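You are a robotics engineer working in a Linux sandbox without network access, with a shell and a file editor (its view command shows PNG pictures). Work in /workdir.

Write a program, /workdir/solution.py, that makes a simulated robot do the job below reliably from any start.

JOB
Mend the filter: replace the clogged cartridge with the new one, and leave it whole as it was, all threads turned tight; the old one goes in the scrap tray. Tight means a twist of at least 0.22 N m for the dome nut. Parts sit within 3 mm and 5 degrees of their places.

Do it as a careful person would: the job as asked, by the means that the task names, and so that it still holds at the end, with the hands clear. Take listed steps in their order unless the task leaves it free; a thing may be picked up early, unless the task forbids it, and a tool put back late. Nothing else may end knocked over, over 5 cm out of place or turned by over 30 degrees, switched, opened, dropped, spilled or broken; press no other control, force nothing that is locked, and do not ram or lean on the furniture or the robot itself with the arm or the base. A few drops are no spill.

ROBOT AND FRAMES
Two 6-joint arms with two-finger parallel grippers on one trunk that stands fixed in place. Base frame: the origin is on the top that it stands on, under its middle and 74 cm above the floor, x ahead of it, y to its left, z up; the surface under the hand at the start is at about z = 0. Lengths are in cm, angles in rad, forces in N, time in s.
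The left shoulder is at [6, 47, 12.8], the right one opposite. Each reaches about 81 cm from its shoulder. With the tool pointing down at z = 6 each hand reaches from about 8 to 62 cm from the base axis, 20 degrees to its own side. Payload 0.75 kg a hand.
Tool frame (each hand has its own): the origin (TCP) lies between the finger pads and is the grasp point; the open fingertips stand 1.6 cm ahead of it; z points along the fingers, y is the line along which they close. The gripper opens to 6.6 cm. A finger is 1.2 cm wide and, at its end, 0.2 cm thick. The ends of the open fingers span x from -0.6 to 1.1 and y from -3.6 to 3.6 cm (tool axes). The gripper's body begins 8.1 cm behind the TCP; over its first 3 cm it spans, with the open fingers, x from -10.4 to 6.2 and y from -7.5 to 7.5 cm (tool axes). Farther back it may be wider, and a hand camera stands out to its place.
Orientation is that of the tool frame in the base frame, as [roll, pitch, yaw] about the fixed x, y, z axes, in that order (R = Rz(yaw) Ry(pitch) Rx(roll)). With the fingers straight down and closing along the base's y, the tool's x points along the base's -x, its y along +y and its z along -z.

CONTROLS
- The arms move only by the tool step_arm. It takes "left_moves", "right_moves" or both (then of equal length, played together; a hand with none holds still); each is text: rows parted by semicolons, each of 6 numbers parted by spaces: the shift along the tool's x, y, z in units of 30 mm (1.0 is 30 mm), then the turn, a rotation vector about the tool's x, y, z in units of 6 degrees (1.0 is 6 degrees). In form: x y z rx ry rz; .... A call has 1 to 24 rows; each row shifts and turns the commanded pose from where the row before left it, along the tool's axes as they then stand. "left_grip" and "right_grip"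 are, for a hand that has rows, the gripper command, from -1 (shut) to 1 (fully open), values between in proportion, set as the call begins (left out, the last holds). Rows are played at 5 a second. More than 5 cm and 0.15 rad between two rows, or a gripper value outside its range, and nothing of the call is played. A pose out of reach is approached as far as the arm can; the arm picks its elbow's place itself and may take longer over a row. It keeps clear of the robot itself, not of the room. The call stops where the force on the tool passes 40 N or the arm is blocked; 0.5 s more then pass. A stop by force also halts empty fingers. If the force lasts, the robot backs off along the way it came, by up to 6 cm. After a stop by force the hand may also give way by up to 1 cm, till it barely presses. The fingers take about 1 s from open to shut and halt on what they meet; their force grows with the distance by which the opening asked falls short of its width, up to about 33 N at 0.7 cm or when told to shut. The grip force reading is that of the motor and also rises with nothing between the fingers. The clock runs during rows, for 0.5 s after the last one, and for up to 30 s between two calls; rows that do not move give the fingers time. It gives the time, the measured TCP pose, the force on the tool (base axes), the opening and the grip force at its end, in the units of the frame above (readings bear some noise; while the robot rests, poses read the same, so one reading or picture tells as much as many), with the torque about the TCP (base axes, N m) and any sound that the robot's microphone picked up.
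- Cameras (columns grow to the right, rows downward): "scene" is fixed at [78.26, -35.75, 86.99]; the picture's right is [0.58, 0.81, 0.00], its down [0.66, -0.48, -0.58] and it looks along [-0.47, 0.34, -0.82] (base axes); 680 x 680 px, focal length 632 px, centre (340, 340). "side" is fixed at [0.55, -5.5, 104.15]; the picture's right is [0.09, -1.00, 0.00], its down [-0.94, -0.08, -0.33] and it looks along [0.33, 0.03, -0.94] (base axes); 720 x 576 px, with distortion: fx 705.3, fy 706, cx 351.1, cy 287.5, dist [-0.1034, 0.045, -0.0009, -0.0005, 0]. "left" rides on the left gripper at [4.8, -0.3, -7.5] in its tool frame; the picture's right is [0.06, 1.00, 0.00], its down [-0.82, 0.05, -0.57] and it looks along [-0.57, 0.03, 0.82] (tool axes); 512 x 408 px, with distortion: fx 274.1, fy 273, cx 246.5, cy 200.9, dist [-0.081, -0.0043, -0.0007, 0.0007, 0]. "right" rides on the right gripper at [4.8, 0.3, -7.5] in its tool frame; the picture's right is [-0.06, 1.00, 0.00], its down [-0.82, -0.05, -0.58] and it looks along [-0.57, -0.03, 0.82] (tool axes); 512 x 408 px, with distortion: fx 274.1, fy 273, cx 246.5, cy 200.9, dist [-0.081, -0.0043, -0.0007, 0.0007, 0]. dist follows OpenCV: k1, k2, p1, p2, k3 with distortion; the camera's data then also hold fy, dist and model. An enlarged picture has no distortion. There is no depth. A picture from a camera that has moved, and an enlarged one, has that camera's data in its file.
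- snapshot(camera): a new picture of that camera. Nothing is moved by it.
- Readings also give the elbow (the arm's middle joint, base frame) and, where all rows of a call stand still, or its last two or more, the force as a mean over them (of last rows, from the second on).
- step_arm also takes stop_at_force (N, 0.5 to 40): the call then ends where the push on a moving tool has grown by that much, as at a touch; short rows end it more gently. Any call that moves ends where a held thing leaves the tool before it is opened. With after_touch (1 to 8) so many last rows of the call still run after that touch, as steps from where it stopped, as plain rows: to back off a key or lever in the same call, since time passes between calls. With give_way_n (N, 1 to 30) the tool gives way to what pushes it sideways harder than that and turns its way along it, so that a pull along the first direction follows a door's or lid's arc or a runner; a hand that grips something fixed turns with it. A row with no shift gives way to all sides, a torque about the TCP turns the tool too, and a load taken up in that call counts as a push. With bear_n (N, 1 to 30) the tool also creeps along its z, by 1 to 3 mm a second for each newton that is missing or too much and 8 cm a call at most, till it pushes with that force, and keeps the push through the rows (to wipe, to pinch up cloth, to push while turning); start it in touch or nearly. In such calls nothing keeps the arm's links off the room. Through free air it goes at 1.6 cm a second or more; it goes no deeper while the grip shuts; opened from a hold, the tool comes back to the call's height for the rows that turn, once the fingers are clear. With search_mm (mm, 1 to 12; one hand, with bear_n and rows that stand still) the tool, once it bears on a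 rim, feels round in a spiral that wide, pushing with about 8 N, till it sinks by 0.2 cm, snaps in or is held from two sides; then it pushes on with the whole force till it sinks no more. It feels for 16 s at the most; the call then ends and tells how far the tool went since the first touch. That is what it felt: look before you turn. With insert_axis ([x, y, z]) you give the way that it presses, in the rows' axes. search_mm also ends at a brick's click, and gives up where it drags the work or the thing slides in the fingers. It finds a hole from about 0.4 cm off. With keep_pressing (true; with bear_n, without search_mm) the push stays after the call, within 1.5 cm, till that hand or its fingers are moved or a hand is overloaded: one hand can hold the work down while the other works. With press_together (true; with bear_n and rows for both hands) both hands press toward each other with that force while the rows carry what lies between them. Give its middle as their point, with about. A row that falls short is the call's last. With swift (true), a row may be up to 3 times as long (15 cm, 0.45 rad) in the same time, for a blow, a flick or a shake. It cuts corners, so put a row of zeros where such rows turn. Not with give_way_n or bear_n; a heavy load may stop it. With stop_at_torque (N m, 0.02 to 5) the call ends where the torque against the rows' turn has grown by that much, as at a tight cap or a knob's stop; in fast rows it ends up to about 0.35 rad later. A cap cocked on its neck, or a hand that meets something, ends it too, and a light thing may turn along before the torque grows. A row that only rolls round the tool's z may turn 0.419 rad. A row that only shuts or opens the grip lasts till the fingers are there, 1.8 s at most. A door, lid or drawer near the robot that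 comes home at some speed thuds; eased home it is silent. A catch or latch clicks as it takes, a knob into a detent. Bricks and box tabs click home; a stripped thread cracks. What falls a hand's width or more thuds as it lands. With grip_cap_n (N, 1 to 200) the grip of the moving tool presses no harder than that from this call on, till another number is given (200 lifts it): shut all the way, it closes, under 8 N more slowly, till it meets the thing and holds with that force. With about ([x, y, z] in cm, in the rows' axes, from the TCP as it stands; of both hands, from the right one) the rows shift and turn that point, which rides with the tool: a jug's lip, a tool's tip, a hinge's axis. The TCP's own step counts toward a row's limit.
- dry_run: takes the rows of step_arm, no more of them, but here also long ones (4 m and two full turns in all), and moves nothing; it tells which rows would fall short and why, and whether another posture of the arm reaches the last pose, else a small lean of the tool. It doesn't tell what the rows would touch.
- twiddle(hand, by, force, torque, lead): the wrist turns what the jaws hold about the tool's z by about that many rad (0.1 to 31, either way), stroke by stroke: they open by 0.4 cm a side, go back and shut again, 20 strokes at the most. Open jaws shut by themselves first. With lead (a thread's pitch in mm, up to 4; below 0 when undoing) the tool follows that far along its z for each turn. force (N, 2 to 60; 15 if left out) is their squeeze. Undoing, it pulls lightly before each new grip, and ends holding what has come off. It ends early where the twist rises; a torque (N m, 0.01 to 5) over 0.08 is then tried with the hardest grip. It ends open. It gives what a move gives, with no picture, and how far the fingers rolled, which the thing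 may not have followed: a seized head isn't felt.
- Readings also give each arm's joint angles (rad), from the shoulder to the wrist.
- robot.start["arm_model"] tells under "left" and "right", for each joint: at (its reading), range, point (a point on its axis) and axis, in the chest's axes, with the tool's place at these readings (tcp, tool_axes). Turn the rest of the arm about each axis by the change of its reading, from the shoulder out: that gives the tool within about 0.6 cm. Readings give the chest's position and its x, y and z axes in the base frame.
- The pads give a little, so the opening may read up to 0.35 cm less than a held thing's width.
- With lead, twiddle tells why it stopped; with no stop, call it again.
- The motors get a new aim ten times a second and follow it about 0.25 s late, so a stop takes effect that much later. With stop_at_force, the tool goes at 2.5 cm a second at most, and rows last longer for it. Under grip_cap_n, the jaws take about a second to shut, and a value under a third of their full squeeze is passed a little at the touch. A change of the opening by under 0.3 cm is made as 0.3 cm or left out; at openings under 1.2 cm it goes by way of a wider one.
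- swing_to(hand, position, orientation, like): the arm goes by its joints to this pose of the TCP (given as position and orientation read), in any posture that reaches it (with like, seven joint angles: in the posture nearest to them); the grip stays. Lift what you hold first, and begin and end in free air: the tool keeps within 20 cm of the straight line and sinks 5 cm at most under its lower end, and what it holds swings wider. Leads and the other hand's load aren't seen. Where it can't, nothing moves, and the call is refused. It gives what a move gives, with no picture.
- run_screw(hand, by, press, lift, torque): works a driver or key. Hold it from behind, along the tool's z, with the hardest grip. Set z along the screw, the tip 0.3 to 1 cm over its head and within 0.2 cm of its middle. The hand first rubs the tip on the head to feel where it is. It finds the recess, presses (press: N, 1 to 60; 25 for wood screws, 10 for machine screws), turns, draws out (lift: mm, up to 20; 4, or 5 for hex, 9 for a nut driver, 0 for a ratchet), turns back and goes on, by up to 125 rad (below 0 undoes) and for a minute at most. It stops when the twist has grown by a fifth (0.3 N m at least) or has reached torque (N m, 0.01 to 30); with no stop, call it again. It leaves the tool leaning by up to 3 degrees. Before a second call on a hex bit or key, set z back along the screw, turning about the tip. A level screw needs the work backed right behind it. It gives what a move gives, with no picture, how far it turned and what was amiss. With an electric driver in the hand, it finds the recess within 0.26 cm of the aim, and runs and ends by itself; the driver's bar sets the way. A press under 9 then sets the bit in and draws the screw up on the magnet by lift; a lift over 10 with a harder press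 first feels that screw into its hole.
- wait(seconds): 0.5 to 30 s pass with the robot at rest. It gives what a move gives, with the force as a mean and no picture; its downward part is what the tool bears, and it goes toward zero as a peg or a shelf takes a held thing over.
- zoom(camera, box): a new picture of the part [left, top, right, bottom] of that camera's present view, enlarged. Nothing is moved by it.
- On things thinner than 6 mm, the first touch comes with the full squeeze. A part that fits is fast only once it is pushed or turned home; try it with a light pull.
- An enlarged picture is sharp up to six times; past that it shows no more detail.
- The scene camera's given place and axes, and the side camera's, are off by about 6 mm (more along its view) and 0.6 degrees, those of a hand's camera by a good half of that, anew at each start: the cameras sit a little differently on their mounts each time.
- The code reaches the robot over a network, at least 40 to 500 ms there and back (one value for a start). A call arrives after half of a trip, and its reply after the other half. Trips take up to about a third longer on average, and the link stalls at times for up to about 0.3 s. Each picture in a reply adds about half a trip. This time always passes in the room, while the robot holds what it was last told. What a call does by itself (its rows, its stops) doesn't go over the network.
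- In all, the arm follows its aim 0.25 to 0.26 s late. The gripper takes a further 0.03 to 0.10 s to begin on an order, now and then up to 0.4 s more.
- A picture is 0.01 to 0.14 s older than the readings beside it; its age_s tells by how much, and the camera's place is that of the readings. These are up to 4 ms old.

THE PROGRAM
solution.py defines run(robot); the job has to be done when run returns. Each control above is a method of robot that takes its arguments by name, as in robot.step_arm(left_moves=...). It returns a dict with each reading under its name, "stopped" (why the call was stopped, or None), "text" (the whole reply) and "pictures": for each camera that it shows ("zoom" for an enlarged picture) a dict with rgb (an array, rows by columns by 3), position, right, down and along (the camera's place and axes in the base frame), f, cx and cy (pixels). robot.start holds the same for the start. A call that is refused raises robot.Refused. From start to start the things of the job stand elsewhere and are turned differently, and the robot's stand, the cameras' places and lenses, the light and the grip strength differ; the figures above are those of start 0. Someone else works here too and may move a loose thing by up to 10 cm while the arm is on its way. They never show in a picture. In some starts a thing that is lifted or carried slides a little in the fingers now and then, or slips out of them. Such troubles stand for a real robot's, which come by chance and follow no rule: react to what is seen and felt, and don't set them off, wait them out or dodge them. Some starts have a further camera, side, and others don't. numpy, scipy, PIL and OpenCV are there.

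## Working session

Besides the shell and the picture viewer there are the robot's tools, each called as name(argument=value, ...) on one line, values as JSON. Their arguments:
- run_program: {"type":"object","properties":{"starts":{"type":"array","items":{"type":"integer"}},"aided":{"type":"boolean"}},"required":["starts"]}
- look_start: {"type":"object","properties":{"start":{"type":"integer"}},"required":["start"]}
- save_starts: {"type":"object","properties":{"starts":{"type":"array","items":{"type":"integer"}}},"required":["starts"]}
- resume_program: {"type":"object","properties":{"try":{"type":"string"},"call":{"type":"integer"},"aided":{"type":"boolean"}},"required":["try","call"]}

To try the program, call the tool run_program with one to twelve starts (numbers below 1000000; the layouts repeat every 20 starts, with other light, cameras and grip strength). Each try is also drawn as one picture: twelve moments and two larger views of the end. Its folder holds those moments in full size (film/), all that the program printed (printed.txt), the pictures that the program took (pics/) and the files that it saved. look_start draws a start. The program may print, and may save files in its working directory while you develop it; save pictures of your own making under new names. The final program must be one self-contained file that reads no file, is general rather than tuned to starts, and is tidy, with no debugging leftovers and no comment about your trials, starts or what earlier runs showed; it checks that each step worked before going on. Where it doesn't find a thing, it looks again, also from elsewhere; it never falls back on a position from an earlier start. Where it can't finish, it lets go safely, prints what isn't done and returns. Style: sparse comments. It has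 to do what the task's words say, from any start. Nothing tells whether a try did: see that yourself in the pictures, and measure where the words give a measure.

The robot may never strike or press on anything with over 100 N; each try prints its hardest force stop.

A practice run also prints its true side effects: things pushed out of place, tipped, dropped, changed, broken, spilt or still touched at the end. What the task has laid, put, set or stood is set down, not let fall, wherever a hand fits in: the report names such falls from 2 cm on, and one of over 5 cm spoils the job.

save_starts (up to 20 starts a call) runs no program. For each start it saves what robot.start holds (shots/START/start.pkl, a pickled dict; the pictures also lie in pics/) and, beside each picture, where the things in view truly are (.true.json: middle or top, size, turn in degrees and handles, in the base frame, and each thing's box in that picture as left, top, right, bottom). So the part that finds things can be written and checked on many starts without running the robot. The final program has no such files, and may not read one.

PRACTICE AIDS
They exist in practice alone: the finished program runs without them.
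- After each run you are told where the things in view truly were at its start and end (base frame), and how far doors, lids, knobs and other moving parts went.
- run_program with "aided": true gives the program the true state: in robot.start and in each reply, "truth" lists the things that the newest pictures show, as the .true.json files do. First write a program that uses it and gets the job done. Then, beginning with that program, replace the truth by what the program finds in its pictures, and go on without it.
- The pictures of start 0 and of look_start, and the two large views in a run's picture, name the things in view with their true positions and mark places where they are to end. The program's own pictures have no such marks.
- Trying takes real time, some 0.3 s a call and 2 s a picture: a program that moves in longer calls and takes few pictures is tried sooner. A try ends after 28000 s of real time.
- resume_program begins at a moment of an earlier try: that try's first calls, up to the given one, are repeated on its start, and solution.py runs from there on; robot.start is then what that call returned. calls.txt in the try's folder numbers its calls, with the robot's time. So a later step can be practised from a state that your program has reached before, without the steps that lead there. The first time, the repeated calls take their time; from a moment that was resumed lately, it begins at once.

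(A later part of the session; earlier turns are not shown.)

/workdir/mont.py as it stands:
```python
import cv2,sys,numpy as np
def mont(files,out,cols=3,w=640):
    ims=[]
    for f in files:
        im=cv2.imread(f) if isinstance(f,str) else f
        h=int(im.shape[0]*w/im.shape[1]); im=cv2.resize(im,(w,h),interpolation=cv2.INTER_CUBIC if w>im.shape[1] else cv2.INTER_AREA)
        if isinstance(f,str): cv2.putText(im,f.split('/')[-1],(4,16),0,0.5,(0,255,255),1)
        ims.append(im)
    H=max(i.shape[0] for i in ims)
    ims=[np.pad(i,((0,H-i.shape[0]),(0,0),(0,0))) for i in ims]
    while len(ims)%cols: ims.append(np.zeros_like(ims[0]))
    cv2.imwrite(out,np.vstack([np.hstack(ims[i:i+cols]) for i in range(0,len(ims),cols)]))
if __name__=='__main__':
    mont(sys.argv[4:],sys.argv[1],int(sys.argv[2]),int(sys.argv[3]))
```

```bash
cd /workdir && cat src/5_work.py src/6_run.py
```

```text
# ---------------------------------------------------------------- handling

OPEN = 6.6
FIRM, LIGHT, FAINT = 200, 8, 5
STROKE = 2.85
LEAD = 0.1 / (2 * np.pi)
THREAD = 0.6


class Job(Bench):
    def grasp(self, arm, part, X, roll=-STROKE):
        """The tool's pose for holding the part upright with its foot at X."""
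        if part is self.nut:
            lean = 0 if part.base is self.head else self.lean(arm, part, 0)
            R, pinch = pointing(bearing(X - SHOULDER[arm.name]), lean, roll), [0, 0, 0.9]
        else:
            pinch = [0.2, 0, 0.9]
            x, _, z = (inv(arm.pose()) @ arm.eye())[:3, 3] - pinch
            R = self.stance(arm, X, self.lean(arm, part, np.clip(np.arctan2(x, -z), 0.42, 0.55)))
        return pose(R, X + part.hold * UP - R @ pinch)

    def lean(self, arm, part, lean):
        """This lean, or as much more as it takes to hold the part over the rod."""
        top = self.head.at(ROD_TOP + part.hold + (1 if part is self.nut else 2))
        while lean < 1.1 and norm(stretch(arm.name, pose(self.stance(arm, top, lean), top))) > REACH:
            lean += 0.005
        return lean

    def carrying(self, arm, X):
        """The tool's pose that sets its load, as it lies in the fingers, upright with its foot at X."""
        part = self.load(arm)
        R, held = self.grasp(arm, part, X)[:3, :3], part.local()
        R = swing(R @ held[:3, 2], UP) @ R
        return pose(R, X - R @ held[:3, 3])

    def over_rod(self, arm, z):
        return self.carrying(arm, self.head.at(z))

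    def approach(self, arm, thing, aim, heights):
        """Come down on aim() by way of these heights, looking at the thing from each."""
        self.travel(arm, raised(aim(), heights[0]))
        for height, lower in zip(heights, [*heights[1:], 0]):
            before = thing.at()
            self.confirm(arm, thing)
            if norm(thing.at() - before) > 1 + height / 3:
                raise Setback(f'the {thing.name} has moved')
            if height:
                arm.settle(raised(aim(), height), 0.12 + height / 25)
            arm.settle(raised(aim(), lower), 0.12 + lower / 10, 0.6 + lower / 3)

    def holds(self, arm, part):
        return -0.6 < arm.read('opening') - 2 * part.radius < 0.3

    def inspect(self, arm):
        """See how the load lies in the fingers."""
        part = self.load(arm)
        if not (self.holds(arm, part) and self.look(arm, part)):
            raise Setback(f'the {part.name} has slipped')

    def take(self, arm, part):
        if part is self.nut and part.base is self.head:
            self.unscrew(arm)
        else:
            self.approach(arm, part.base or part, lambda: self.grasp(arm, part, part.at()), (11, 4, 0))
            arm.grip(0)
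        if not self.holds(arm, part):
            raise Setback(f'the fingers missed the {part.name}')
        rise = ROD_TOP + 1.2 - part.at()[2] if part.base is self.head else 2
        part.put(inv(arm.pose()) @ part.pose(), spread(0.12, [0.02, 0.02, 0.001], part.hold), arm)
        arm.move(raised(arm.model(arm.goal), rise), 0.7)
        arm.grip(0)
        self.inspect(arm)

    def release(self, arm, place, cov, base=None):
        part = self.load(arm)
        arm.grip(min(2 * part.radius + 1.5, OPEN))
        part.put(place, cov, base)
        arm.move(raised(arm.pose(), part.height - part.hold + 3), 1.0)
        arm.grip(OPEN)

    def set_down(self, arm, X):
        part = self.load(arm)
        self.travel(arm, self.carrying(arm, X + 4.5 * UP))
        self.inspect(arm)
        arm.settle(self.carrying(arm, X + 1.2 * UP), 0.2, 1.0)
        arm.move(self.carrying(arm, X - 0.2 * UP), 0.3)
        self.release(arm, pose(p=np.r_[part.at()[:2], X[2]]), spread([0.25, 0.25, 0.02], 0.001))
        self.confirm(arm, part)

    def sweep(self, arm, part, X):
        """Points of the table that the hand covers when it holds the part at X."""
        back = -self.grasp(arm, self.dome, X)[:2, 2]
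        axes = np.array([unit(back), unit(back[::-1] * [1, -1])])
        reach = (-2, 3) if part is self.nut else (-1, 3, 7, 10, 13)
        return X[:2] + np.array([[u, v * (5 if u < 8 else 2)] for u in reach for v in (-1, -0.5, 0, 0.5, 1)]) @ axes

    def parking(self, arm, part):
        """A free place near the filter, out of the way of the steps to come."""
        free = self.bare.copy()
        for thing in self.things:
            if thing.found() and not thing.base:
                free &= norm(GRID - thing.at()) > thing.radius
                if part is self.dome:
                    for hand in self.arms if thing is self.head else [self.nearest(thing)]:
                        for p in self.sweep(hand, thing, thing.at()):
                            free &= norm(GRID[..., :2] - p) > 1
        room = cv2.distanceTransform(np.pad(free, 1).astype(np.uint8), cv2.DIST_L2, 5) * CELL

        def merit(X):
            k = np.clip((self.sweep(arm, part, X) - GRID[0, 0, :2]) / CELL + 1, 0, free.shape).astype(int)
            return min(room[k[:, 0], k[:, 1]].min(), 4.5) - 0.06 * norm(X - self.head.at())
        places = GRID[::8, ::8][room[1:-1:8, 1:-1:8] > 5]
        places = places[(abs(norm((places - SHOULDER[arm.name])[:, :2]) - 41) < 13) & (norm(places) > 18)]
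        if not len(places):
            raise Setback('there is no free place on the table')
        return max(places, key=merit)

    def park(self, arm, part):
        self.set_down(arm, self.parking(arm, part))

    def scrap(self, arm, part):
        self.travel(arm, self.carrying(arm, self.tray.at(5.5)))
        self.confirm(arm, self.tray)
        arm.move(self.carrying(arm, self.tray.at(5)))
        self.set_down(arm, self.tray.at(0.4))
        self.confirm(arm, self.tray)

    def lower(self, arm, part, start, catch, end):
        """Lower the load along the rod, past a height at which it may catch; if it does, try a little aside."""
        for k in range(7):
            self.inspect(arm)
            self.measure(arm, arm.picture(self.head.bounds(1)), self.head, share=0.75)
            if part is self.dome:
                self.look_across(self.other(arm), part)
            aside = pose(p=0.07 * np.sqrt(k) * heading(2.4 * k))
            arm.settle(aside @ self.over_rod(arm, start), 0.09)
            arm.move(aside @ self.over_rod(arm, end), 0.35)
            if part.at()[2] < catch - 0.35:
                return
            arm.move(self.over_rod(arm, start), 0.6)
        raise Setback(f'the {part.name} does not go down the rod')

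    def fit(self, arm, part):
        over = self.over_rod(arm, ROD_TOP + (4 if part is self.nut else 2.5))
        self.travel(arm, over if part is self.nut else pose(p=-8 * unit(over[:3, 0] * [1, 1, 0])) @ over)
        self.confirm(arm, self.head)
        arm.move(self.over_rod(arm, ROD_TOP + 2.5))
        if part is self.nut:
            arm.move(self.over_rod(arm, ROD_TOP + 1.2), 1.0)
            self.lower(arm, part, ROD_TOP + 0.7, ROD_TOP + 0.05, part.seat + 0.2)
            arm.roll(STROKE, stop_at_torque=0.12)
        elif part is self.dome:
            arm.move(self.over_rod(arm, 15.4), 1.0)
            self.lower(arm, part, 15, 14, 12.9)
            arm.move(self.over_rod(arm, 7), 0.8)
            self.lower(arm, part, 6.5, 4.8, part.seat - 0.4)
        else:
            self.lower(arm, part, ROD_TOP + 0.7, ROD_TOP - 0.1, ROD_TOP - 1.2)
            arm.move(self.over_rod(arm, part.seat + 1.2), 0.8)
            self.lower(arm, part, part.seat + 1, part.seat + 0.7, part.seat - 0.25)
        self.release(arm, pose(p=(part.seat + 0.5 * (part is self.nut)) * UP), ON_HEAD, self.head)
        self.look(arm, self.head)
        self.look(arm, part)
        self.look_across(self.other(arm), part)

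    def on_nut(self, arm, roll):
        return self.grasp(arm, self.nut, self.head.at(max(self.nut.seat, self.nut.place[2, 3] - 0.2)), roll)

    def regrip(self, arm, roll, force):
        """Take the nut anew with the wrist rolled back."""
        for _ in range(3):
            arm.grip(5)
            arm.roll(roll)
            self.confirm(arm, self.head)
            arm.settle(self.on_nut(arm, roll), 0.15)
            arm.grip(0, force)
            if self.holds(arm, self.nut):
                return
        raise Setback('the fingers missed the dome nut')

    def stroke(self, arm, roll, force, **options):
        """Turn the nut from -roll to roll; tells whether it went freely all the way."""
        self.regrip(arm, -roll, force)
        stopped = arm.roll(roll, **options)
        if not self.holds(arm, self.nut):
            return False
        self.nut.place = raised(self.nut.place, -LEAD * (arm.goal[5] + roll))
        return not stopped

    def gauge_nut(self, arm):
        """See how high the nut is on its thread, and put the count of turns right if it is far off."""
        nut = self.nut
        nut.put(nut.place, spread([0.03, 0.03, 0.4], [0.01, 0.01, 0.001]), self.head)
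        self.look(arm, nut)
        counted, seen = nut.place[2, 3], np.clip(nut.local()[2, 3], nut.seat, nut.seat + THREAD)
        nut.put(pose(p=(seen if abs(seen - counted) > 0.22 else counted) * UP), ON_HEAD, self.head)

    def unscrew(self, arm):
        nut, free = self.nut, False
        self.approach(arm, self.head, lambda: self.on_nut(arm, STROKE), (7, 2.5))
        for _ in range(16):
            last = nut.place[2, 3] > nut.seat + THREAD - 0.07
            if last:
                arm.grip(5)
                self.look(arm, self.head)
                self.gauge_nut(arm)
            free = self.stroke(arm, -STROKE, LIGHT if free and not last else FIRM)
            if nut.place[2, 3] > nut.seat + THREAD + 0.02:
                arm.grip(0, FAINT)
                return
        raise Setback('the dome nut does not come loose')

    def firm_up(self, arm, enough):
        """Twist the nut in small steps with the whole grip; tells the most torque that it took."""
        self.regrip(arm, -STROKE, FIRM)
        most = 0.0
        while most < enough and arm.goal[5] < 0.5 - STROKE and self.holds(arm, self.nut):
            arm.roll(arm.goal[5] + 0.025)
            most = max(most, -arm.read('ft_torque') @ arm.read_pose()[:3, 2])
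        return most

    def tighten(self, arm, nut):
        """The torque asked for leaves room for the wrist's own friction, which the reading includes."""
        self.approach(arm, self.head, lambda: self.on_nut(arm, -STROKE), (5, 2.5))
        bears, enough = False, 0.42
        for _ in range(16):
            if not bears and self.stroke(arm, STROKE, LIGHT, stop_at_torque=0.12) and nut.place[2, 3] > nut.seat - 0.05:
                continue
            torque = self.firm_up(arm, enough)
            arm.grip(5)
            self.look(arm, self.head)
            self.gauge_nut(arm)
            if torque >= enough:
                break
            bears = torque > 0.25
            enough = max(enough - 0.03 * bears, 0.34)
        else:
            raise Setback('the dome nut does not get tight')
        arm.move(raised(arm.pose(), 4), 1.0)
        arm.grip(OPEN)
        if nut.place[2, 3] > nut.seat + 0.3:
            self.unscrew(arm)
            raise Setback('the dome nut binds on its thread')
        self.tight = True

    def nearest(self, thing):
        return min(self.arms, key=lambda arm: norm(thing.at() - SHOULDER[arm.name]))

    def hand_for(self, part):
        if part.base is self.head:
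            arm = self.nearest(self.tray)
            if part is self.nut or part is not self.old and self.lean(arm, self.dome, 0) > 0.55:
                arm = self.nearest(self.head)
            self.hands[part] = arm
        elif part not in self.hands or not part.base and norm(part.at() - SHOULDER[self.hands[part].name]) > 58:
            self.hands[part] = self.nearest(part)
        return self.hands[part]

    def parked(self, part):
        return not part.base

    def scrapped(self, part):
        return not part.base and abs(apply(inv(self.tray.pose()), part.at(part.height / 2))[:2]).max() < 6

    def seated(self, part):
        off, leeway = part.local()[:3, 3] - part.seat * UP, THREAD * (part is self.nut)
        return part.base is self.head and norm(off[:2]) < 0.24 and off[2] < 0.3 + leeway

    def recover(self):
        """Back off after a setback, and see where a part that has left the fingers has got to."""
        for arm in self.arms:
            part = self.load(arm)
            if part and self.holds(arm, part):
                self.rise_over(arm, arm.model(arm.goal))
                continue
            by_rod = part and self.head.found() and norm((part.at() - self.head.at())[:2]) < 2
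            if part:
                part.lose()
            arm.grip(OPEN)
            self.rise_over(arm, arm.model(arm.goal))
            if by_rod:
                part.put(pose(p=(part.seat + 0.4 * (part is self.nut)) * UP), ON_HEAD, self.head)
                self.confirm(arm, part)

    def step(self, part, action, done):
        for _ in range(8):
            try:
                if self.upset:
                    self.upset = False
                    self.recover()
                for thing in (self.head, self.tray, part):
                    self.search(thing)
                if done(part):
                    return
                arm = self.hand_for(part)
                self.watch(self.other(arm))
                if part.base is not arm and action != self.tighten:
                    self.take(arm, part)
                action(arm, part)
            except Setback as why:
                print(f'Setback: {why}.')
                self.upset = True
        raise Setback(f'too many setbacks with the {part.name}')

    def mend(self):
        self.hands, self.upset, self.tight = {}, False, False
        self.todo = [(f'take off the {part.name}', part, self.park, self.parked)
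                     for part in (self.nut, self.dome, self.disc)]
        self.todo += [('scrap the clogged cartridge', self.old, self.scrap, self.scrapped)]
        self.todo += [(f'fit the {part.name}', part, self.fit, self.seated) for part in self.parts[1:]]
        self.todo += [('tighten the dome nut', self.nut, self.tighten, lambda nut: self.tight)]
        self.survey()
        while self.todo:
            self.step(*self.todo[0][1:])
            del self.todo[0]

    def let_go(self):
        for arm in self.arms:
            try:
                if self.load(arm) and self.holds(arm, self.load(arm)):
                    self.park(arm, self.load(arm))
                arm.grip(OPEN)
                self.watch(arm)
            except Setback as why:
                print(f'The {arm.name} hand is not clear: {why}.')


def run(robot):
    job = Job(robot)
    try:
        job.mend()
        print('The filter is mended.')
    except Setback as why:
        print(f'Given up: {why}. Not done: ' + ', '.join(step[0] for step in job.todo) + '.')
    job.let_go()
```

```bash
cd /workdir && cat src/2_vis.py
```

```text
# ---------------------------------------------------------------- shapes

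COLOUR = dict(table=(110, 110, 110), plate=(80, 80, 80), label=(195, 190, 182), brass=(140, 105, 45),
              blue=(50, 80, 135), nut=(52, 52, 52), white=(190, 188, 185), tan=(140, 108, 76), paper=(110, 106, 98),
              dirt=(70, 52, 42), bore=(18, 18, 18), steel=(105, 105, 108), red=(140, 40, 35), finger=(36, 36, 36))
MATERIAL = {name: i for i, name in enumerate(COLOUR)}
PALETTE = np.array(list(COLOUR.values()), float)


def segment(a, b, n):
    a, b = np.asarray(a, float), np.asarray(b, float)
    return a + (np.arange(n)[:, None] + 1) / (n + 1) * (b - a), np.tile(unit(b - a), (n, 1))


def circle(r, z, n):
    a = np.arange(n) * 2 * np.pi / n
    return np.c_[r * np.cos(a), r * np.sin(a), np.full(n, z)], np.c_[-np.sin(a), np.cos(a), np.zeros(n)]


class Tube:
    """Tube along z; rough is how far its outline may stray, None if it only hides things."""
    clear = False

    def __init__(self, r, z0, z1, material, rough=0.01, bore=0.0, lining='bore', frame=np.eye(4)):
        self.r, self.z0, self.z1, self.rough, self.bore, self.frame = r, z0, z1, rough, bore, frame
        self.material, self.lining = MATERIAL[material], MATERIAL[lining]

    def hit(self, eye, d):
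        eye, d = apply(self.frame, eye), d @ self.frame[:3, :3].T
        a, b = d[:, 0] ** 2 + d[:, 1] ** 2 + 1e-12, d[:, :2] @ eye[:2]

        def span(r):
            root = b * b - a * (eye[:2] @ eye[:2] - r * r)
            half = np.where(root > 0, np.sqrt(abs(root)) / a, -1e6)
            return -b / a - half, -b / a + half
        ends = (np.array([[self.z0], [self.z1]]) - eye[2]) / (d[:, 2] + 1e-12)
        near, far = span(self.r)
        near, far = np.maximum(near, ends.min(0)), np.minimum(far, ends.max(0))
        enter, leave = span(self.bore)
        inside = (enter < near) & (near < leave)
        t = np.where(inside, leave, near)
        return np.where((t < far) & (t > 0), t, np.inf), np.where(inside, self.lining, self.material)

    def edges(self, eye):
        out = [circle(r, z, 97 if r > 1 else 41) for r in (self.r, self.bore) if r for z in (self.z0, self.z1)]
        return out + self.flanks(eye)

    def flanks(self, eye):
        if norm(eye[:2]) < 1.02 * self.r:
            return []
        feet = [self.r * heading(bearing(eye) + s * np.arccos(self.r / norm(eye[:2]))) for s in (-1, 1)]
        return [segment(p + self.z0 * UP, p + self.z1 * UP, int(2 + 2.5 * (self.z1 - self.z0))) for p in feet]


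class Band(Tube):
    """Tube that shows its colour only when seen from the side."""

    def hit(self, eye, d):
        t, material = super().hit(eye, d)
        return np.where((eye[:2] + np.minimum(t, 1e3)[:, None] * d[:, :2]) @ eye[:2] > 2 * self.r ** 2, t, np.inf), material


class Rim:
    """Round edge of something clear, which hides nothing and shows well only from above."""
    clear = True

    def __init__(self, r, z, rough):
        self.r, self.z, self.rough = r, z, rough

    def edges(self, eye):
        return [circle(self.r, self.z, 97 if self.r > 1 else 41)] if norm(eye[:2]) < eye[2] / 3 else []


class Hull:
    """Convex solid; pairs are the corners between which its telling edges run."""
    clear = False

    def __init__(self, corners, pairs, material, rough=0.01):
        self.corners, self.pairs, self.material, self.rough = np.array(corners), pairs, MATERIAL[material], rough
        self.planes = ConvexHull(self.corners).equations

    def hit(self, eye, d):
        rate = d @ self.planes[:, :3].T + 1e-12
        t = -(self.planes[:, :3] @ eye + self.planes[:, 3]) / rate
        near, far = np.where(rate < 0, t, -np.inf).max(1), np.where(rate > 0, t, np.inf).min(1)
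        return np.where((near < far) & (near > 0), near, np.inf), np.full(len(d), self.material)

    def edges(self, eye):
        return [segment(a, b, int(7 + 1.6 * norm(b - a))) for a, b in self.corners[np.array(self.pairs)]]


def slab(xs, ys, zs, material, rough=0.01):
    return Hull([[x, y, z] for x in xs for y in ys for z in zs], ((1, 3), (3, 7), (7, 5), (5, 1)), material, rough)


def head_shape(z=0.0, play=0.0):
    barb = pose(rot([0, np.pi / 2, 0])) @ pose(p=-2.4 * UP)
    return [slab((-8.52, 8.52), (-6, 6), (0, 0.75), 'plate', 0.08),
            slab((-4.04, 4.04), (-5.67, -3.83), (0.8099, 0.81), 'label'),
            Tube(3.37, 0.9, 4.03, 'brass', 0.04), Tube(2.45, 3.9, 4.8, 'brass', None),
            Tube(1.3, -4.9, 4.9, 'brass', None, frame=barb), Tube(0.9, -7.9, 7.9, 'brass', None, frame=barb)]


def cartridge_shape(cap, pleats):
    return lambda z=0.0, play=0.0: [Tube(1.89, z, z + 0.6, cap, 0.01 + play, 0.6),
                                    Tube(1.83, z + 0.6, z + 7.4, pleats, 0.06 + play, 0.6),
                                    Tube(1.89, z + 7.4, z + 8, cap, 0.01 + 2 * play, 0.6)]


def disc_shape(z=0.0, play=0.0):
    return [Tube(2.335, z, z + 1.2, 'blue', 0.01 + 0.5 * play, 0.38)]


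def dome_shape(z=0.0, play=0.0):
    rims = [Rim(2.8, z + 10.3, 0.02), Rim(2.4, z + 10.7, 0.03), Rim(2.5, z + 10.1, 0.03), Rim(0.49, z + 10.1, 0.04)]
    return [Band(2.85, z, z + 0.95, 'blue', 0.03 + play, 2.8, 'blue')] + ([] if play else rims)


def nut_shape(z=0.0, play=0.0):
    return [Tube(1.65, z + 0.4, z + 1.5, 'nut', 0.05, 0.31), Tube(0.32, z, z + 0.41, 'bore', None)]


def tray_shape(z=0.0, play=0.0):
    wall = np.array([[x, y, h] for x in (6.4, 6.75) for y in (-6.5, 6.5) for h in (0.2, 3.4)])
    walls = [Hull(wall @ rot(k * np.pi / 2 * UP), ((4, 6), (5, 7)), 'red', 0.25) for k in range(4)]
    return walls + [slab((-6.5, 6.5), (-6.5, 6.5), (0.2, 0.39), 'red', None)]


def fingers_shape(opening):
    corners = np.array([[1.33, 1.7, -1.5], [0.8, 0.165, 1.6], [0.8, -0.01, 1.6], [-0.21, -0.01, 1.6],
                        [-1.33, 0.3, -1.5], [1.33, 0.3, -1.5], [-1.33, 1.7, -1.5], [-0.21, 0.165, 1.6]])
    return [Hull((corners + [0, opening / 2, 0]) * [1, s, 1], ((0, 1), (2, 3), (3, 4)), 'finger') for s in (-1, 1)]


FINGER_BOUNDS = np.array([[x, y, z] for z, xs, ys in ((1.75, (-0.35, 0.95), (-0.12, 0.3)),
                                                      (-7.0, (-3.4, 2.2), (0.3, 4.2))) for x in xs for y in ys])
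ROD = [Tube(0.3, 4.8, 10, 'brass', None), Tube(0.3, 10, 15.45, 'steel', 0.02)]
ROD_TOP = 15.9


# ---------------------------------------------------------------- finding shapes in pictures

CELL = 0.25
GRID = np.stack(np.meshgrid(np.arange(-5, 70, CELL), np.arange(-62, 62, CELL), 0.0, indexing='ij'), -1)[:, :, 0]


class View:
    """A picture with its pinhole model; mask marks what the fingers hide."""

    def __init__(self, picture):
        rgb, self.f, self.c = picture['rgb'], picture['f'], np.array([picture['cx'], picture['cy']]) - 0.5
        self.size = np.array(rgb.shape[1::-1])
        self.img, self.blurs = cv2.GaussianBlur(rgb.astype(np.float32), (0, 0), 0.9), {}
        self.mask = np.zeros(rgb.shape[:2], np.uint8)
        axes = np.c_[picture['right'], picture['down'], picture['along']]
        self.place = pose(Rotation.from_matrix(axes).as_matrix(), picture['position'])

    def blurred(self, width):
        if width not in self.blurs:
            self.blurs[width] = cv2.GaussianBlur(self.img, (0, 0), width)
        return self.blurs[width]

    def pixel(self, X):
        return X[..., :2] / np.maximum(X[..., 2:], 0.5) * self.f + self.c

    def ray(self, u):
        return np.concatenate([(u - self.c) / self.f, np.ones(u.shape[:-1] + (1,))], -1)

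    def hide(self, X):
        cv2.fillConvexPoly(self.mask, cv2.convexHull(self.pixel(X).astype(np.int32)), 1)

    def shows(self, u):
        k = np.clip(u, 0, self.size - 1).astype(int)
        return np.all((u > 4) & (u < self.size - 5), -1) & (self.mask[k[..., 1], k[..., 0]] == 0)


def sample(img, u):
    u = u.astype(np.float32)
    return cv2.remap(img, u[..., 0], u[..., 1], cv2.INTER_LINEAR, borderMode=cv2.BORDER_REPLICATE)


def cast(view, scene, u):
    """Depth, material and solid first met behind each pixel; scene lists (solids, pose in the camera)."""
    d = view.ray(u)
    depth, material, who = np.full(len(u), 1e3), np.zeros(len(u), int), np.zeros(len(u), np.int64)
    for solids, T in scene:
        eye, local = inv(T)[:3, 3], d @ T[:3, :3]
        for s in solids:
            if not s.clear:
                t, m = s.hit(eye, local)
                k = t < depth
                depth[k], material[k], who[k] = t[k], m[k], id(s)
    return depth, material, who


class Outline:
    """Visible edge points of a body, each with the colour step to be expected across it."""

    def __init__(self, view, solids, T, others):
        eye = inv(T)[:3, 3]
        parts = [(X, D, np.full(len(X), i)) for i, s in enumerate(solids) if s.rough for X, D in s.edges(eye)]
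        X, D, owner = (np.concatenate(k) for k in zip(*parts))
        P = apply(T, X)
        u = view.pixel(P)
        along = unit(view.pixel(apply(T, X + 0.01 * D)) - u)
        n = np.c_[along[:, 1], -along[:, 0]]
        ok = view.shows(u) & (P[:, 2] > 2)
        X, owner, z, u, n = X[ok], owner[ok], P[ok, 2], u[ok], n[ok]
        probes = np.concatenate([u + k * n for k in (-0.05, 0.05, -2.5, 2.5, -9, 9)])
        depth, material, who = (a.reshape(6, -1) for a in cast(view, [(solids, T), *others], probes))
        ok = ((who[:2] == np.array([id(s) for s in solids])[owner]) & (abs(depth[:2] - z) < 0.3)).any(0)
        ok &= material[0] != material[1]
        clear = np.array([s.clear for s in solids])[owner]
        ok |= clear & (material[0] == material[1])
        ok &= (depth[:2].min(0) > z - 0.3) & (material[:2] == material[2:4]).all(0)
        ok &= (material[:2] == MATERIAL['label']).any(0) | (material[4:] != MATERIAL['label']).all(0)
        a, b = PALETTE[material[0, ok]], PALETTE[material[1, ok]]
        grey_a, grey_b = a.mean(1, keepdims=True), b.mean(1, keepdims=True)
        hue = (a - grey_a) - (b - grey_b)
        tinted = norm(hue)[:, None] > 30
        shade = np.sign(grey_a - grey_b) * (abs(np.log(grey_a / grey_b)) > 0.5)
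        self.step = tinted * unit(hue) * 1.2 + shade * np.where(tinted, 0.06, 1 / 3)
        self.either = np.select([clear[ok], tinted[:, 0], shade[:, 0] != 0], [1.5, 0, 0.35], 0.6)
        self.X, self.n, self.u, self.owner = X[ok], n[ok], u[ok], owner[ok]
        rough = np.array([s.rough or 0 for s in solids])[self.owner]
        rough[(material[:2, ok] == MATERIAL['nut']).any(0) & (material[:2, ok] == MATERIAL['bore']).any(0)] = 0.01
        self.sigma = np.hypot(0.5, rough * view.f / z[ok])
        self.crowd = np.bincount(self.owner, minlength=1)[self.owner]
        self.weight = np.where(self.step.any(1), 1, 0.5) / np.sqrt(self.crowd + 20)

    def response(self, g):
        """Strength of colour gradients g (points, trials, rgb) as evidence of each point's edge."""
        return np.maximum(np.einsum('nkc,nc->nk', g, self.step), self.either[:, None] * abs(g.mean(2)))

    def match(self, view, reach):
        """Offset in pixels from each point to the best edge across it, and that edge's strength."""
        k = np.arange(-reach - 2, reach + 3)
        along = np.c_[-self.n[:, 1], self.n[:, 0]]
        grid = self.u[:, None] + k[:, None] * self.n[:, None]
        profile = sum(sample(view.img, grid + o * along[:, None]) for o in (-1.5, 0, 1.5)) / 3
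        s = self.response((profile[:, :-2] - profile[:, 2:]) / 2)
        peaks = s[:, 1:-1] * ((s[:, 1:-1] >= s[:, :-2]) & (s[:, 1:-1] > s[:, 2:]))
        i, r = np.argmax(np.sqrt(np.maximum(peaks, 0)) * (1 - 0.45 * abs(k[2:-2]) / reach), 1), np.arange(len(s))
        a, b, c = s[r, i], s[r, i + 1], s[r, i + 2]
        return k[i + 2] + np.clip(0.5 * (a - c) / (a - 2 * b + c - 1e-9), -1, 1), peaks[r, i]

    def jacobian(self, view, T):
        P = apply(T, self.X)
        J = np.zeros((len(P), 2, 3))
        J[:, 0, 0], J[:, 1, 1], J[:, :, 2] = 1, 1, -P[:, :2] / P[:, 2:]
        J = J * (view.f / P[:, 2:])[:, :, None] @ T[:3, :3]
        return np.concatenate([J, np.cross(self.X[:, None], J)], 2)


def rough_pose(view, solids, guess, cov, others, rng):
    """Random search within cov for the pose whose outline lies best on the picture's edges."""
    T, prior, wide = guess, np.linalg.inv(cov), cov * 1.5
    for _ in range(7):
        line = Outline(view, solids, T, others)
        if len(line.X) < 12:
            break
        J = line.jacobian(view, T)
        scatter = np.sqrt((J @ wide * J).sum() / len(J) / 2)
        if scatter < 2.5:
            break
        blur = int(np.clip(round(scatter / 3), 1, 8))
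        img = view.blurred(blur)
        x = rng.standard_normal((700, 6)) @ np.linalg.cholesky(wide).T
        x[0] = 0
        u, gap = line.u[:, None] + (J @ x.T).transpose(0, 2, 1), blur * line.n[:, None]
        s = np.tanh(line.response(sample(img, u - gap) - sample(img, u + gap)) / 14)
        far = x + twist(guess, T)
        best = x[np.argsort(0.002 * (far @ prior * far).sum(1) - line.weight @ s / line.weight.sum())[:12]]
        apart = np.sqrt(((J @ (best - best[0]).T) ** 2).mean((0, 1)))
        T = twisted(T, best[apart < 3 * blur][:4].mean(0))
        seen = np.einsum('nia,ni->na', J, line.n)
        wide = np.linalg.inv(np.linalg.inv(wide) + seen.T @ seen / len(J) / (1.1 * blur) ** 2)
    return T


class Fit:
    """Pose T of a body in the camera, its information, and the share of the outline that bears it out."""

    def __init__(self, view, solids, T, guess, cov, others):
        prior = np.linalg.inv(cov)
        self.T, self.share, self.score, self.count, self.line = T, 0.0, -1.0, 0, None
        for reach in (12, 9, 7, 5, 4, 3):
            line = Outline(view, solids, T, others)
            if len(line.X) < 12:
                return
            off, strength = line.match(view, int(reach + line.sigma.max()))
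            J = np.einsum('nia,ni->na', line.jacobian(view, T), line.n)
            sigma = np.hypot(line.sigma, 0.4 * (reach - 3))
            trust = np.clip((strength - 0.6) / 2.5, 0, 1) / sigma ** 2 / (1 + line.crowd / 12)
            x, x0 = np.zeros(6), twist(guess, T)
            for _ in range(5):
                w = trust * np.maximum(1 - ((off - J @ x) / (0.8 + 3 * sigma)) ** 2, 0) ** 2
                self.info = J.T * w @ J
                x = np.linalg.solve(self.info + prior, J.T @ (w * off) - prior @ x0)
            T = twisted(T, x)
        self.good = (abs(off - J @ x) < 0.6 + 1.6 * line.sigma) & (strength > 1.0)
        self.T, self.line, self.share, self.count = T, line, self.good.mean(), int(self.good.sum())
        self.score = line.weight @ (self.good * np.tanh(strength / 3)) / (line.weight.sum() + 2)
        self.score -= 0.002 * (x + x0) @ prior @ (x + x0)


def best_fit(view, solids, guess, cov, others=()):
    rng = np.random.default_rng(0)
    starts = [guess] + [rough_pose(view, solids, guess, cov, others, rng) for _ in range(3)]
    return max((Fit(view, solids, T, guess, cov, others) for T in starts), key=lambda fit: fit.score)


def spread(shift, turn, at=0.0):
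    """Covariance of a pose that is unsure by shift and turn about the height at on its axis."""
    A = np.eye(6)
    A[0, 4], A[1, 3] = -at, at
    return A @ np.diag(np.r_[np.ones(3) * shift, np.ones(3) * turn] ** 2) @ A.T


def from_above(view, eye, img, z):
    """img as it lies on the level z, over GRID, and which cells of it the view shows."""
    P = apply(inv(eye), GRID + z * UP)
    u = view.pixel(P)
    return sample(img, u), view.shows(u) & (P[..., 2] > 2)


def tones(view, eye, z):
    """Log colour on the level z, relative to that of the table."""
    img, shown = from_above(view, eye, np.log(view.img + 8), z)
    middle = shown & (abs(GRID[..., 0] - 30) < 25) & (abs(GRID[..., 1]) < 40)
    return img - (np.median(img[middle], 0) if middle.any() else 0), shown


class Patch:
    """Level patch of one colour, for a first find: a bar of those half sizes, or a disc if it has no length."""

    def __init__(self, colour, z, width, length=0.0, hole=0.0, aside=0.0):
        self.tone = np.log(np.add(COLOUR[colour], 8) / np.add(COLOUR['table'], 8))
        self.z, self.width, self.length, self.hole, self.aside = z, width, length, hole, aside

    def scores(self, view, eye, yaws):
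        (img, shown), tone = tones(view, eye, self.z), self.tone
        if np.ptp(tone) > 0.3:
            img, tone = img - img.mean(2, keepdims=True), tone - tone.mean()
        amount = img @ unit(tone)
        likeness = np.clip((amount - norm(img - amount[..., None] * unit(tone))) / norm(tone) / 0.6, 0, 1)
        likeness = np.where(shown, likeness - 0.3, 0).astype(np.float32)
        return np.array([cv2.filter2D(likeness, -1, self.kernel(yaw)) for yaw in yaws[:None if self.length else 1]])

    def kernel(self, yaw):
        n = int((np.hypot(self.length, self.width + abs(self.aside)) + 1.5) / CELL)
        x, y = np.mgrid[-n:n + 1, -n:n + 1] * CELL
        a, b = x * np.cos(yaw) + y * np.sin(yaw), y * np.cos(yaw) - x * np.sin(yaw) - self.aside
        beyond = np.maximum(abs(a) - self.length, abs(b) - self.width) if self.length else np.hypot(a, b) - self.width
        core = np.hypot(a, b) < self.hole
        inside, around = (beyond < 0) & ~core, (beyond > 0.2) & (beyond < 1.2)
        outside = around / around.sum() + core / (2 * core.sum() + 1e-9)
        return (inside / inside.sum() - outside / outside.sum()).astype(np.float32)


def likely_places(view, eye, patches):
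    """The three poses on the table at which the patches stand out best."""
    yaws = np.arange(24) * np.pi / 12
    scores = np.exp(sum(np.log(np.maximum(patch.scores(view, eye, yaws), 0.02)) for patch in patches) / len(patches))
    score, best = scores.max(0), scores.argmax(0)
    peaks = np.argwhere((score == cv2.dilate(score, np.ones((17, 17)))) & (score > 0.13))
    peaks = sorted(map(tuple, peaks), key=lambda k: -score[k])[:3]
    return [pose(rot(yaws[best[k]] * UP), GRID[k]) for k in peaks]


def bare_table(view, eye):
    """The cells of GRID that lie within a wide, plain stretch of the table."""
    img, shown = tones(view, eye, 0)
    grey = img.mean(2).astype(np.float32)
    plain = cv2.morphologyEx(cv2.blur(grey, (2, 2)), cv2.MORPH_GRADIENT, np.ones((3, 3))) < 0.15
    plain &= shown & (norm(img - grey[..., None]) < 0.15) & (abs(grey) < 0.8)
    wide = cv2.getStructuringElement(cv2.MORPH_ELLIPSE, (27, 27))
    _, piece = cv2.connectedComponents(cv2.morphologyEx(plain.astype(np.uint8), cv2.MORPH_OPEN, wide, borderValue=0))
    return (piece > 0) & (np.bincount(piece.ravel())[piece] * CELL ** 2 > 350)
```

```bash
cd /workdir && cat dev/hook.py dev/full.py dev/sum.sh dev/show.py dev/mv.py; ls runs; ls runs/*start41 
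```

```text
import pickle, time, os
np.set_printoptions(precision=2, suppress=True, linewidth=200)
MOVES = []; VIEWS = []; FITS = []; TRUTH = {}
_picture = Camera.picture
def picture(self, points):
    zoom = self.robot.zoom; got = {}
    class R:
        def zoom(s, **kw):
            got.update(zoom(**kw)); return got
    real, self.robot = self.robot, R()
    try: v = _picture(self, points)
    finally: self.robot = real
    v.index = len(VIEWS); v.cam = self.name
    TRUTH.clear(); TRUTH.update({t['name']: t for t in got.get('truth') or []})
    VIEWS.append(dict(cam=self.name, pic=dict(got['pictures']['zoom'], rgb=cv2.imencode('.png', got['pictures']['zoom']['rgb'])[1]), eye=self.eye(), truth=dict(TRUTH), mask=cv2.imencode('.png', v.mask)[1]))
    return v
Camera.picture = picture
_best_fit = best_fit
def best_fit(view, solids, guess, cov, others=()):
    f = _best_fit(view, solids, guess, cov, others)
    FITS.append(dict(view=view.index, guess=guess, cov=cov, T=f.T, share=f.share, count=f.count, name='fingers',
                     u=view.pixel(apply(f.T, f.line.X)) if f.line else np.zeros((0, 2)), good=f.good if f.line else []))
    return f
_measure = Job.measure
def measure(self, camera, view, thing, *a, **k):
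    before = thing.pose(); rel = inv(camera.eye()) @ before
    ok = _measure(self, camera, view, thing, *a, **k); f = FITS[-1]; f['name'] = thing.name; f['ok'] = ok
    f['state'] = {t.name: (getattr(t.base, 'name', None), inv(camera.eye()) @ t.pose()) for t in self.things if t.place is not None and (t.base is not self.head or self.head.place is not None)}
    t = TRUTH.get({'dome': 'filter dome'}.get(thing.name, thing.name)); P = thing.pose()
    top = thing.height * UP; jump = P[:3, :3] @ (apply(inv(rel) @ inv(camera.eye()) @ P, top) - top)
    print('  t%.0f v%d f%d %s %s %s %.2f/%d jump %s at %s tilt %.1f' % (self.readings['t'], view.index, len(FITS) - 1, camera.name, thing.name, 'ok' if ok else 'NO', f['share'], f['count'], jump, thing.at(thing.height / 2), np.degrees(np.arccos(min(1, P[2, 2])))),
          ('true %s %s %s' % (t['centre'], t['tilt'], t['yaw'])) if t else '', thing.local()[:3, 3] if thing.base else '')
    return ok
Job.measure = measure
_settle = Arm.settle
def settle(self, T, *a, **k):
    t = self.readings['t']; n = CALLS[0]; _settle(self, T, *a, **k); G = self.model(self.solve(T))
    print('  settle', self.name, T[:3, 3], 'calls', CALLS[0] - n, 'err', self.pose()[:3, 3] - G[:3, 3], 'deg', np.degrees(twist(G, self.pose())[3:]).round(1), 'F', self.read('ft_force').round(0))
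Arm.settle = settle
CALLS = [0]; _send = Arm.send
def send(self, *a, **k):
    CALLS[0] += 1; r = _send(self, *a, **k)
    MOVES.append(dict(arm=self.name, t=self.readings['t'], rows=len(a[0]), sent=self.sent.copy(), goal=self.goal.copy(), q=self.joints(), trim=self.trim.copy(), err=self.pose()[:3, 3] - self.model(self.goal)[:3, 3], F=self.read('ft_force'), M=self.read('ft_torque'), op=self.read('opening')))
    if r: print('  STOPPED', r, '|', self.readings['text'][:300].replace('\n', ' '))
    if self.readings.get('sound'): print('  SOUND', self.readings.pop('sound'))
    return r
Arm.send = send
def dump():
    pickle.dump(dict(views=VIEWS, fits=FITS, moves=MOVES), open('data.pkl', 'wb'))
class Counting:
    def __init__(s, robot, n=0): s.robot, s.n, s.start, s.Refused = robot, n, robot.start, robot.Refused
    def __getattr__(s, name):
        def call(**kw):
            s.n += 1; return getattr(s.robot, name)(**kw)
        return call
def checkpoint(j, name):
    def key(k): return k.name if isinstance(k, Thing) else (k[0].name, k[1])
    st = dict(n=j.left.robot.n, x=j.known.x, P=j.known.P, slots={key(k): v for k, v in j.known.slots.items()}, bare=j.bare,
              things={t.name: (getattr(t.base, 'name', None), t.place) for t in j.things}, start=START[0],
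              arms={a.name: (a.goal, a.trim, a.sent) for a in j.arms}, readings={k: v for k, v in j.readings.items() if k != 'pictures'})
    pickle.dump(st, open(name + '.pkl', 'wb')); print('CHECKPOINT', name, 'call', st['n'], 't', j.readings['t'])
START = [None]
def begin(robot, path=None):
    r = Counting(robot)
    if not path:
        START[0] = dict(robot.start); return Job(r)
    st = pickle.load(open('/workdir/runs/' + path + '.pkl', 'rb')); START[0] = r.start = st['start']; r.n = st['n']; j = Job(r)
    by = {o.name: o for o in j.things + j.arms + j.fixed}
    j.known.x, j.known.P, j.bare = st['x'], st['P'], st['bare']
    j.known.slots = {(by[k] if isinstance(k, str) else (by[k[0]], k[1])): v for k, v in st['slots'].items()}
    for t in j.things: t.base, t.place = by.get(st['things'][t.name][0]), st['things'][t.name][1]
    for a in j.arms: 
        v = st['arms'][a.name]
        a.goal, a.trim, a.sent = v if len(v) == 3 else (v[0], np.zeros(6), v[3])
    j.readings.update(st['readings'])
    return j


_lower = Job.lower
def lower(self, arm, part, *a):
    n = len(FITS); _lower(self, arm, part, *a); print('   lower', part.name, a, 'fits', len(FITS) - n, part.at() - self.head.at(), arm.read('ft_force'))
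Job.lower = lower
_step = Job.step
def step(self, part, action, done):
    print('STEP', action.__name__, part.name, 't', self.readings['t'], 'call', self.left.robot.n)
    checkpoint(self, action.__name__ + '_' + part.name.split()[0 if 'cart' in part.name else -1])
    _step(self, part, action, done)
    t = TRUTH.get({'dome': 'filter dome'}.get(part.name, part.name)); h = TRUTH.get('filter head')
    print('DONE', action.__name__, part.name, 'local', part.local()[:3, 3], 'true rel', np.subtract(t['centre'], h['centre']) if t and h else '')
Job.step = step
_firm = Job.firm_up
def firm_up(self, arm, enough):
    r = _firm(self, arm, enough); print('  FIRM', enough, '%.2f' % r, 'by %.3f' % (arm.goal[5] + STROKE), 'lag %.3f' % (arm.sent[5] - arm.joints()[5]), arm.read('opening')); return r
Job.firm_up = firm_up
_stroke = Job.stroke
def stroke(self, arm, roll, force, **k):
    r = _stroke(self, arm, roll, force, **k); t = TRUTH.get('dome nut')
    print('  STROKE', r, force, 'to %.2f' % arm.goal[5], 'count %.2f' % self.nut.place[2, 3], 'before', (t['foot_top_z'], t['yaw']) if t else '', 'M %.2f' % (arm.read('ft_torque') @ arm.read_pose()[:3, 2]), 'op', arm.read('opening')); return r
Job.stroke = stroke
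_Job = Job
def run(robot):
    j = begin(robot)
    try:
        try:
            j.mend(); print('The filter is mended.')
        except Setback as why:
            print(f'Given up: {why}. Not done: ' + ', '.join(step[0] for step in j.todo) + '.')
        j.let_go()
    finally:
        dump(); print(' ' * 2400); print('END t', j.readings['t'], 'left', [s[0] for s in j.todo])
#!/bin/bash
for r in "$@"; do echo "== $r"; grep -E "STROKE|FIRM|DONE|Setback|Given|STOPPED|SOUND| NO |lower|Error|Traceback" runs/$r/printed.txt | cut -c1-${W:-170}; done
import sys, pickle, cv2, numpy as np
sys.path.insert(0,'/workdir')
from mont import mont
def load(run):
    d=pickle.load(open(f'/workdir/runs/{run}/data.pkl','rb'))
    for v in d['views']:
        if v['pic']['rgb'].ndim<3: v['pic']['rgb']=cv2.imdecode(v['pic']['rgb'],1); v['mask']=cv2.imdecode(v['mask'],0)
    return d
def draw(d, key):
    if key[0]=='v':
        v=d['views'][int(key[1:])]; img=v['pic']['rgb'][:,:,::-1].copy(); txt=key+' '+v['cam']
    else:
        f=d['fits'][int(key[1:])]; v=d['views'][f['view']]; img=v['pic']['rgb'][:,:,::-1].copy()
        for u,g in zip(f['u'],f['good']): cv2.circle(img,(int(round(u[0]*8)),int(round(u[1]*8))),10,(0,255,0) if g else (0,0,255),-1,cv2.LINE_AA,3)
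        txt='%s v%d %s %.2f/%d'%(key,f['view'],f['name'],f['share'],f['count'])
    cs,_=cv2.findContours(v['mask'].copy(),cv2.RETR_LIST,cv2.CHAIN_APPROX_SIMPLE); cv2.drawContours(img,cs,-1,(255,0,255),1)
    cv2.putText(img,txt,(5,22),0,0.7,(0,255,255),2)
    return img
if __name__=='__main__':
    out=sys.argv[1]; cols=int(sys.argv[2]); w=int(sys.argv[3]); ims=[]
    for a in sys.argv[4:]:
        if 'start' in a: d=load(a)
        elif '-' in a:
            i,j=a[1:].split('-'); ims+=[draw(d,a[0]+str(k)) for k in range(int(i),int(j)+1)]
        else: ims.append(draw(d,a))
    mont(ims,'/workdir/my/'+out+'.png',cols,w)
import sys,pickle,numpy as np
d=pickle.load(open(f'/workdir/runs/{sys.argv[1]}/data.pkl','rb')); a,b=float(sys.argv[2]),float(sys.argv[3]); last={}
f=lambda v,w=4:''.join(('%'+str(w)+'d')%round(x) for x in v)
for m in d['moves']:
    p=last.get(m['arm'],m); last[m['arm']]=m
    if a<=m['t']<=b: print('%5.1f %s %2d'%(m['t'],m['arm'][0],m['rows']),'dq',f(np.clip((m['q']-p['q'])[:5]*1e3,-99,99)),'| s-q',f((m['sent']-m['q'])*1e3),'| g-q',f((m['goal']-m['q'])[:5]*1e3),'| mm %5.1f %5.1f %5.1f'%tuple(m['err']*10),'| F',f(m['F']),'Mz %5.2f op %.2f'%(m['M'][2],m['op']))
002_start1
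003_start0
004_start1
005_start17
006_start17
006_start3
007_start17
008_start17
009_start17
010_start21
010_start22
010_start25
010_start28
010_start33
010_start34
011_start28
011_start34
012_start0
012_start10
012_start16
012_start3
013_start17
013_start3
014_start16
014_start37
015_start16
016_start16
017_start16
018_start16
019_start16
020_start20
020_start30
021_start41
021_start43
021_start45
021_start47
021_start52
021_start54
calls.txt
data.pkl
film
film.png
fit_disc.pkl
fit_dome.pkl
fit_new.pkl
park_disc.pkl
park_dome.pkl
park_nut.pkl
pics
printed.txt
scrap_clogged.pkl
solution.py
```

```bash
cd /workdir && grep -nE "STEP|DONE|Setback|lower|STOPPED" runs/021_start41/printed.txt | cut -c1-160 | head -60; head -c 1500 runs/021_start41/calls.txt
```

```text
4:STEP park dome nut t 46.8 call 21
39:DONE park dome nut local [15.09 -9.94  0.  ] true rel [-16.6  -8.3  -7.2]
40:STEP park dome t 199.0 call 89
54:DONE park dome local [  8.98 -17.9   -0.  ] true rel [-22.6 -16.2  -2.6]
55:STEP park pressure disc t 255.3 call 116
69:DONE park pressure disc local [ 57.17 -29.72   0.01] true rel [ 25.5 -27.6  -7.4]
70:STEP scrap clogged cartridge t 306.6 call 141
86:DONE scrap clogged cartridge local [ 31.16 -21.16   0.41] true rel [ -0.6 -19.3  -3.6]
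87:STEP fit new cartridge t 362.5 call 169
102:   lower new cartridge (16.6, 15.8, 14.700000000000001) fits 2 [ 0.06 -0.04 14.68] [ 3.  -6.9  3.7]
106:   lower new cartridge (5.8, 5.5, 4.55) fits 2 [ 0.06 -0.12  4.77] [ 2.8 -5.   4.7]
111:DONE fit new cartridge local [0.01 0.05 4.77] true rel [0.1 0.  0.8]
112:STEP fit pressure disc t 432.9 call 205
119:Setback: the pressure disc is not where it was thought to be.
135:   lower pressure disc (16.6, 15.8, 14.700000000000001) fits 2 [ 0.05  0.04 15.24] [ 0.5 -1.  -1.3]
139:   lower pressure disc (13.8, 13.5, 12.55) fits 2 [ 0.06 -0.05 12.82] [ 4.9  9.3 19. ]
144:DONE fit pressure disc local [ 0.08 -0.05 12.78] true rel [ 0.  -0.1  5.4]
145:STEP fit dome t 552.7 call 269
162:   lower dome (15, 14, 12.9) fits 4 [-0.06  0.25 12.92] [1.3 3.8 1.8]
183:   lower dome (6.5, 4.8, 3.6) fits 16 [0.99 1.02 4.45] [-0.2 -0.3  6.3]
202:   lower dome (15, 14, 12.9) fits 4 [-0.04  0.11 13.05] [0.5 1.5 0.6]
238:Setback: the dome does not go down the rod.
245:   lower dome (15, 14, 12.9) fits 4 [-0.15  0.11 12.76] [1.  6.1 2.3]
281:Setback: the dome does not go down the rod.
284:Setback: the filter head is not where it was thought to be.
300:Setback: the filter head is not where it was thought to be.
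340:Setback: the filter head is nowhere to be seen.
356:Setback: the filter head is not where it was thought to be.
397:Setback: the filter head is nowhere to be seen.
1 5.6 s step_arm
2 10.4 s step_arm
3 16.1 s step_arm
4 20.8 s step_arm
5 23.5 s step_arm
6 23.9 s zoom
7 24.6 s zoom
8 25.7 s zoom
9 27.4 s zoom
10 28.3 s zoom
11 31.7 s step_arm
12 32.0 s zoom
13 36.0 s step_arm
14 38.7 s step_arm
15 39.0 s zoom
16 39.8 s zoom
17 42.5 s step_arm
18 42.9 s zoom
19 46.8 s step_arm
20 47.2 s zoom
21 47.8 s zoom
22 53.8 s step_arm
23 59.5 s step_arm
24 63.6 s step_arm
25 63.9 s zoom
26 67.0 s step_arm
27 69.3 s step_arm
28 69.7 s zoom
29 72.2 s step_arm
30 73.7 s step_arm
31 76.4 s step_arm
32 77.9 s step_arm
33 79.4 s step_arm
34 80.7 s step_arm
35 81.8 s step_arm
36 82.2 s zoom
37 84.7 s step_arm
38 88.6 s step_arm
39 90.1 s step_arm
40 94.0 s step_arm
41 94.4 s zoom
42 97.7 s step_arm
43 101.6 s step_arm
44 102.9 s step_arm
45 106.8 s step_arm
46 107.2 s zoom
47 109.7 s step_arm
48 111.1 s step_arm
49 113.4 s step_arm
50 117.3 s step_arm
51 118.8 s step_arm
52 122.7 s step_arm
53 123.1 s zoom
54 126.4 s step_arm
55 130.3 s step_arm
56 131.6 s step_arm
57 135.5 s step_arm
58 135.9 s zoom
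59 139.3 s step_arm
60 143.2 s step_arm
61 144.5 s step_arm
62 148.4 s step_arm
63 148.8 s zoom
64 151.2 s step_arm
65 153.5 s step_arm
66 157.4 s step_arm
67 158.8 s step_arm
68 159.1 s zoom
69 160.5 s zoom
70 162.0 s step_arm
71 165.9 s step_arm
72 166.3 s zoom
73 169.0 s step_arm
74 172.9 s step_arm
75 174.5 s step_arm
76 176.6 s step_arm
77 178.2 s step_arm
78 178.5 s zoom
79 180.6 s step_arm
80 183.8 s step_arm
81 186.5 s step_arm
82 186.9 s zoom
83 189.7
```

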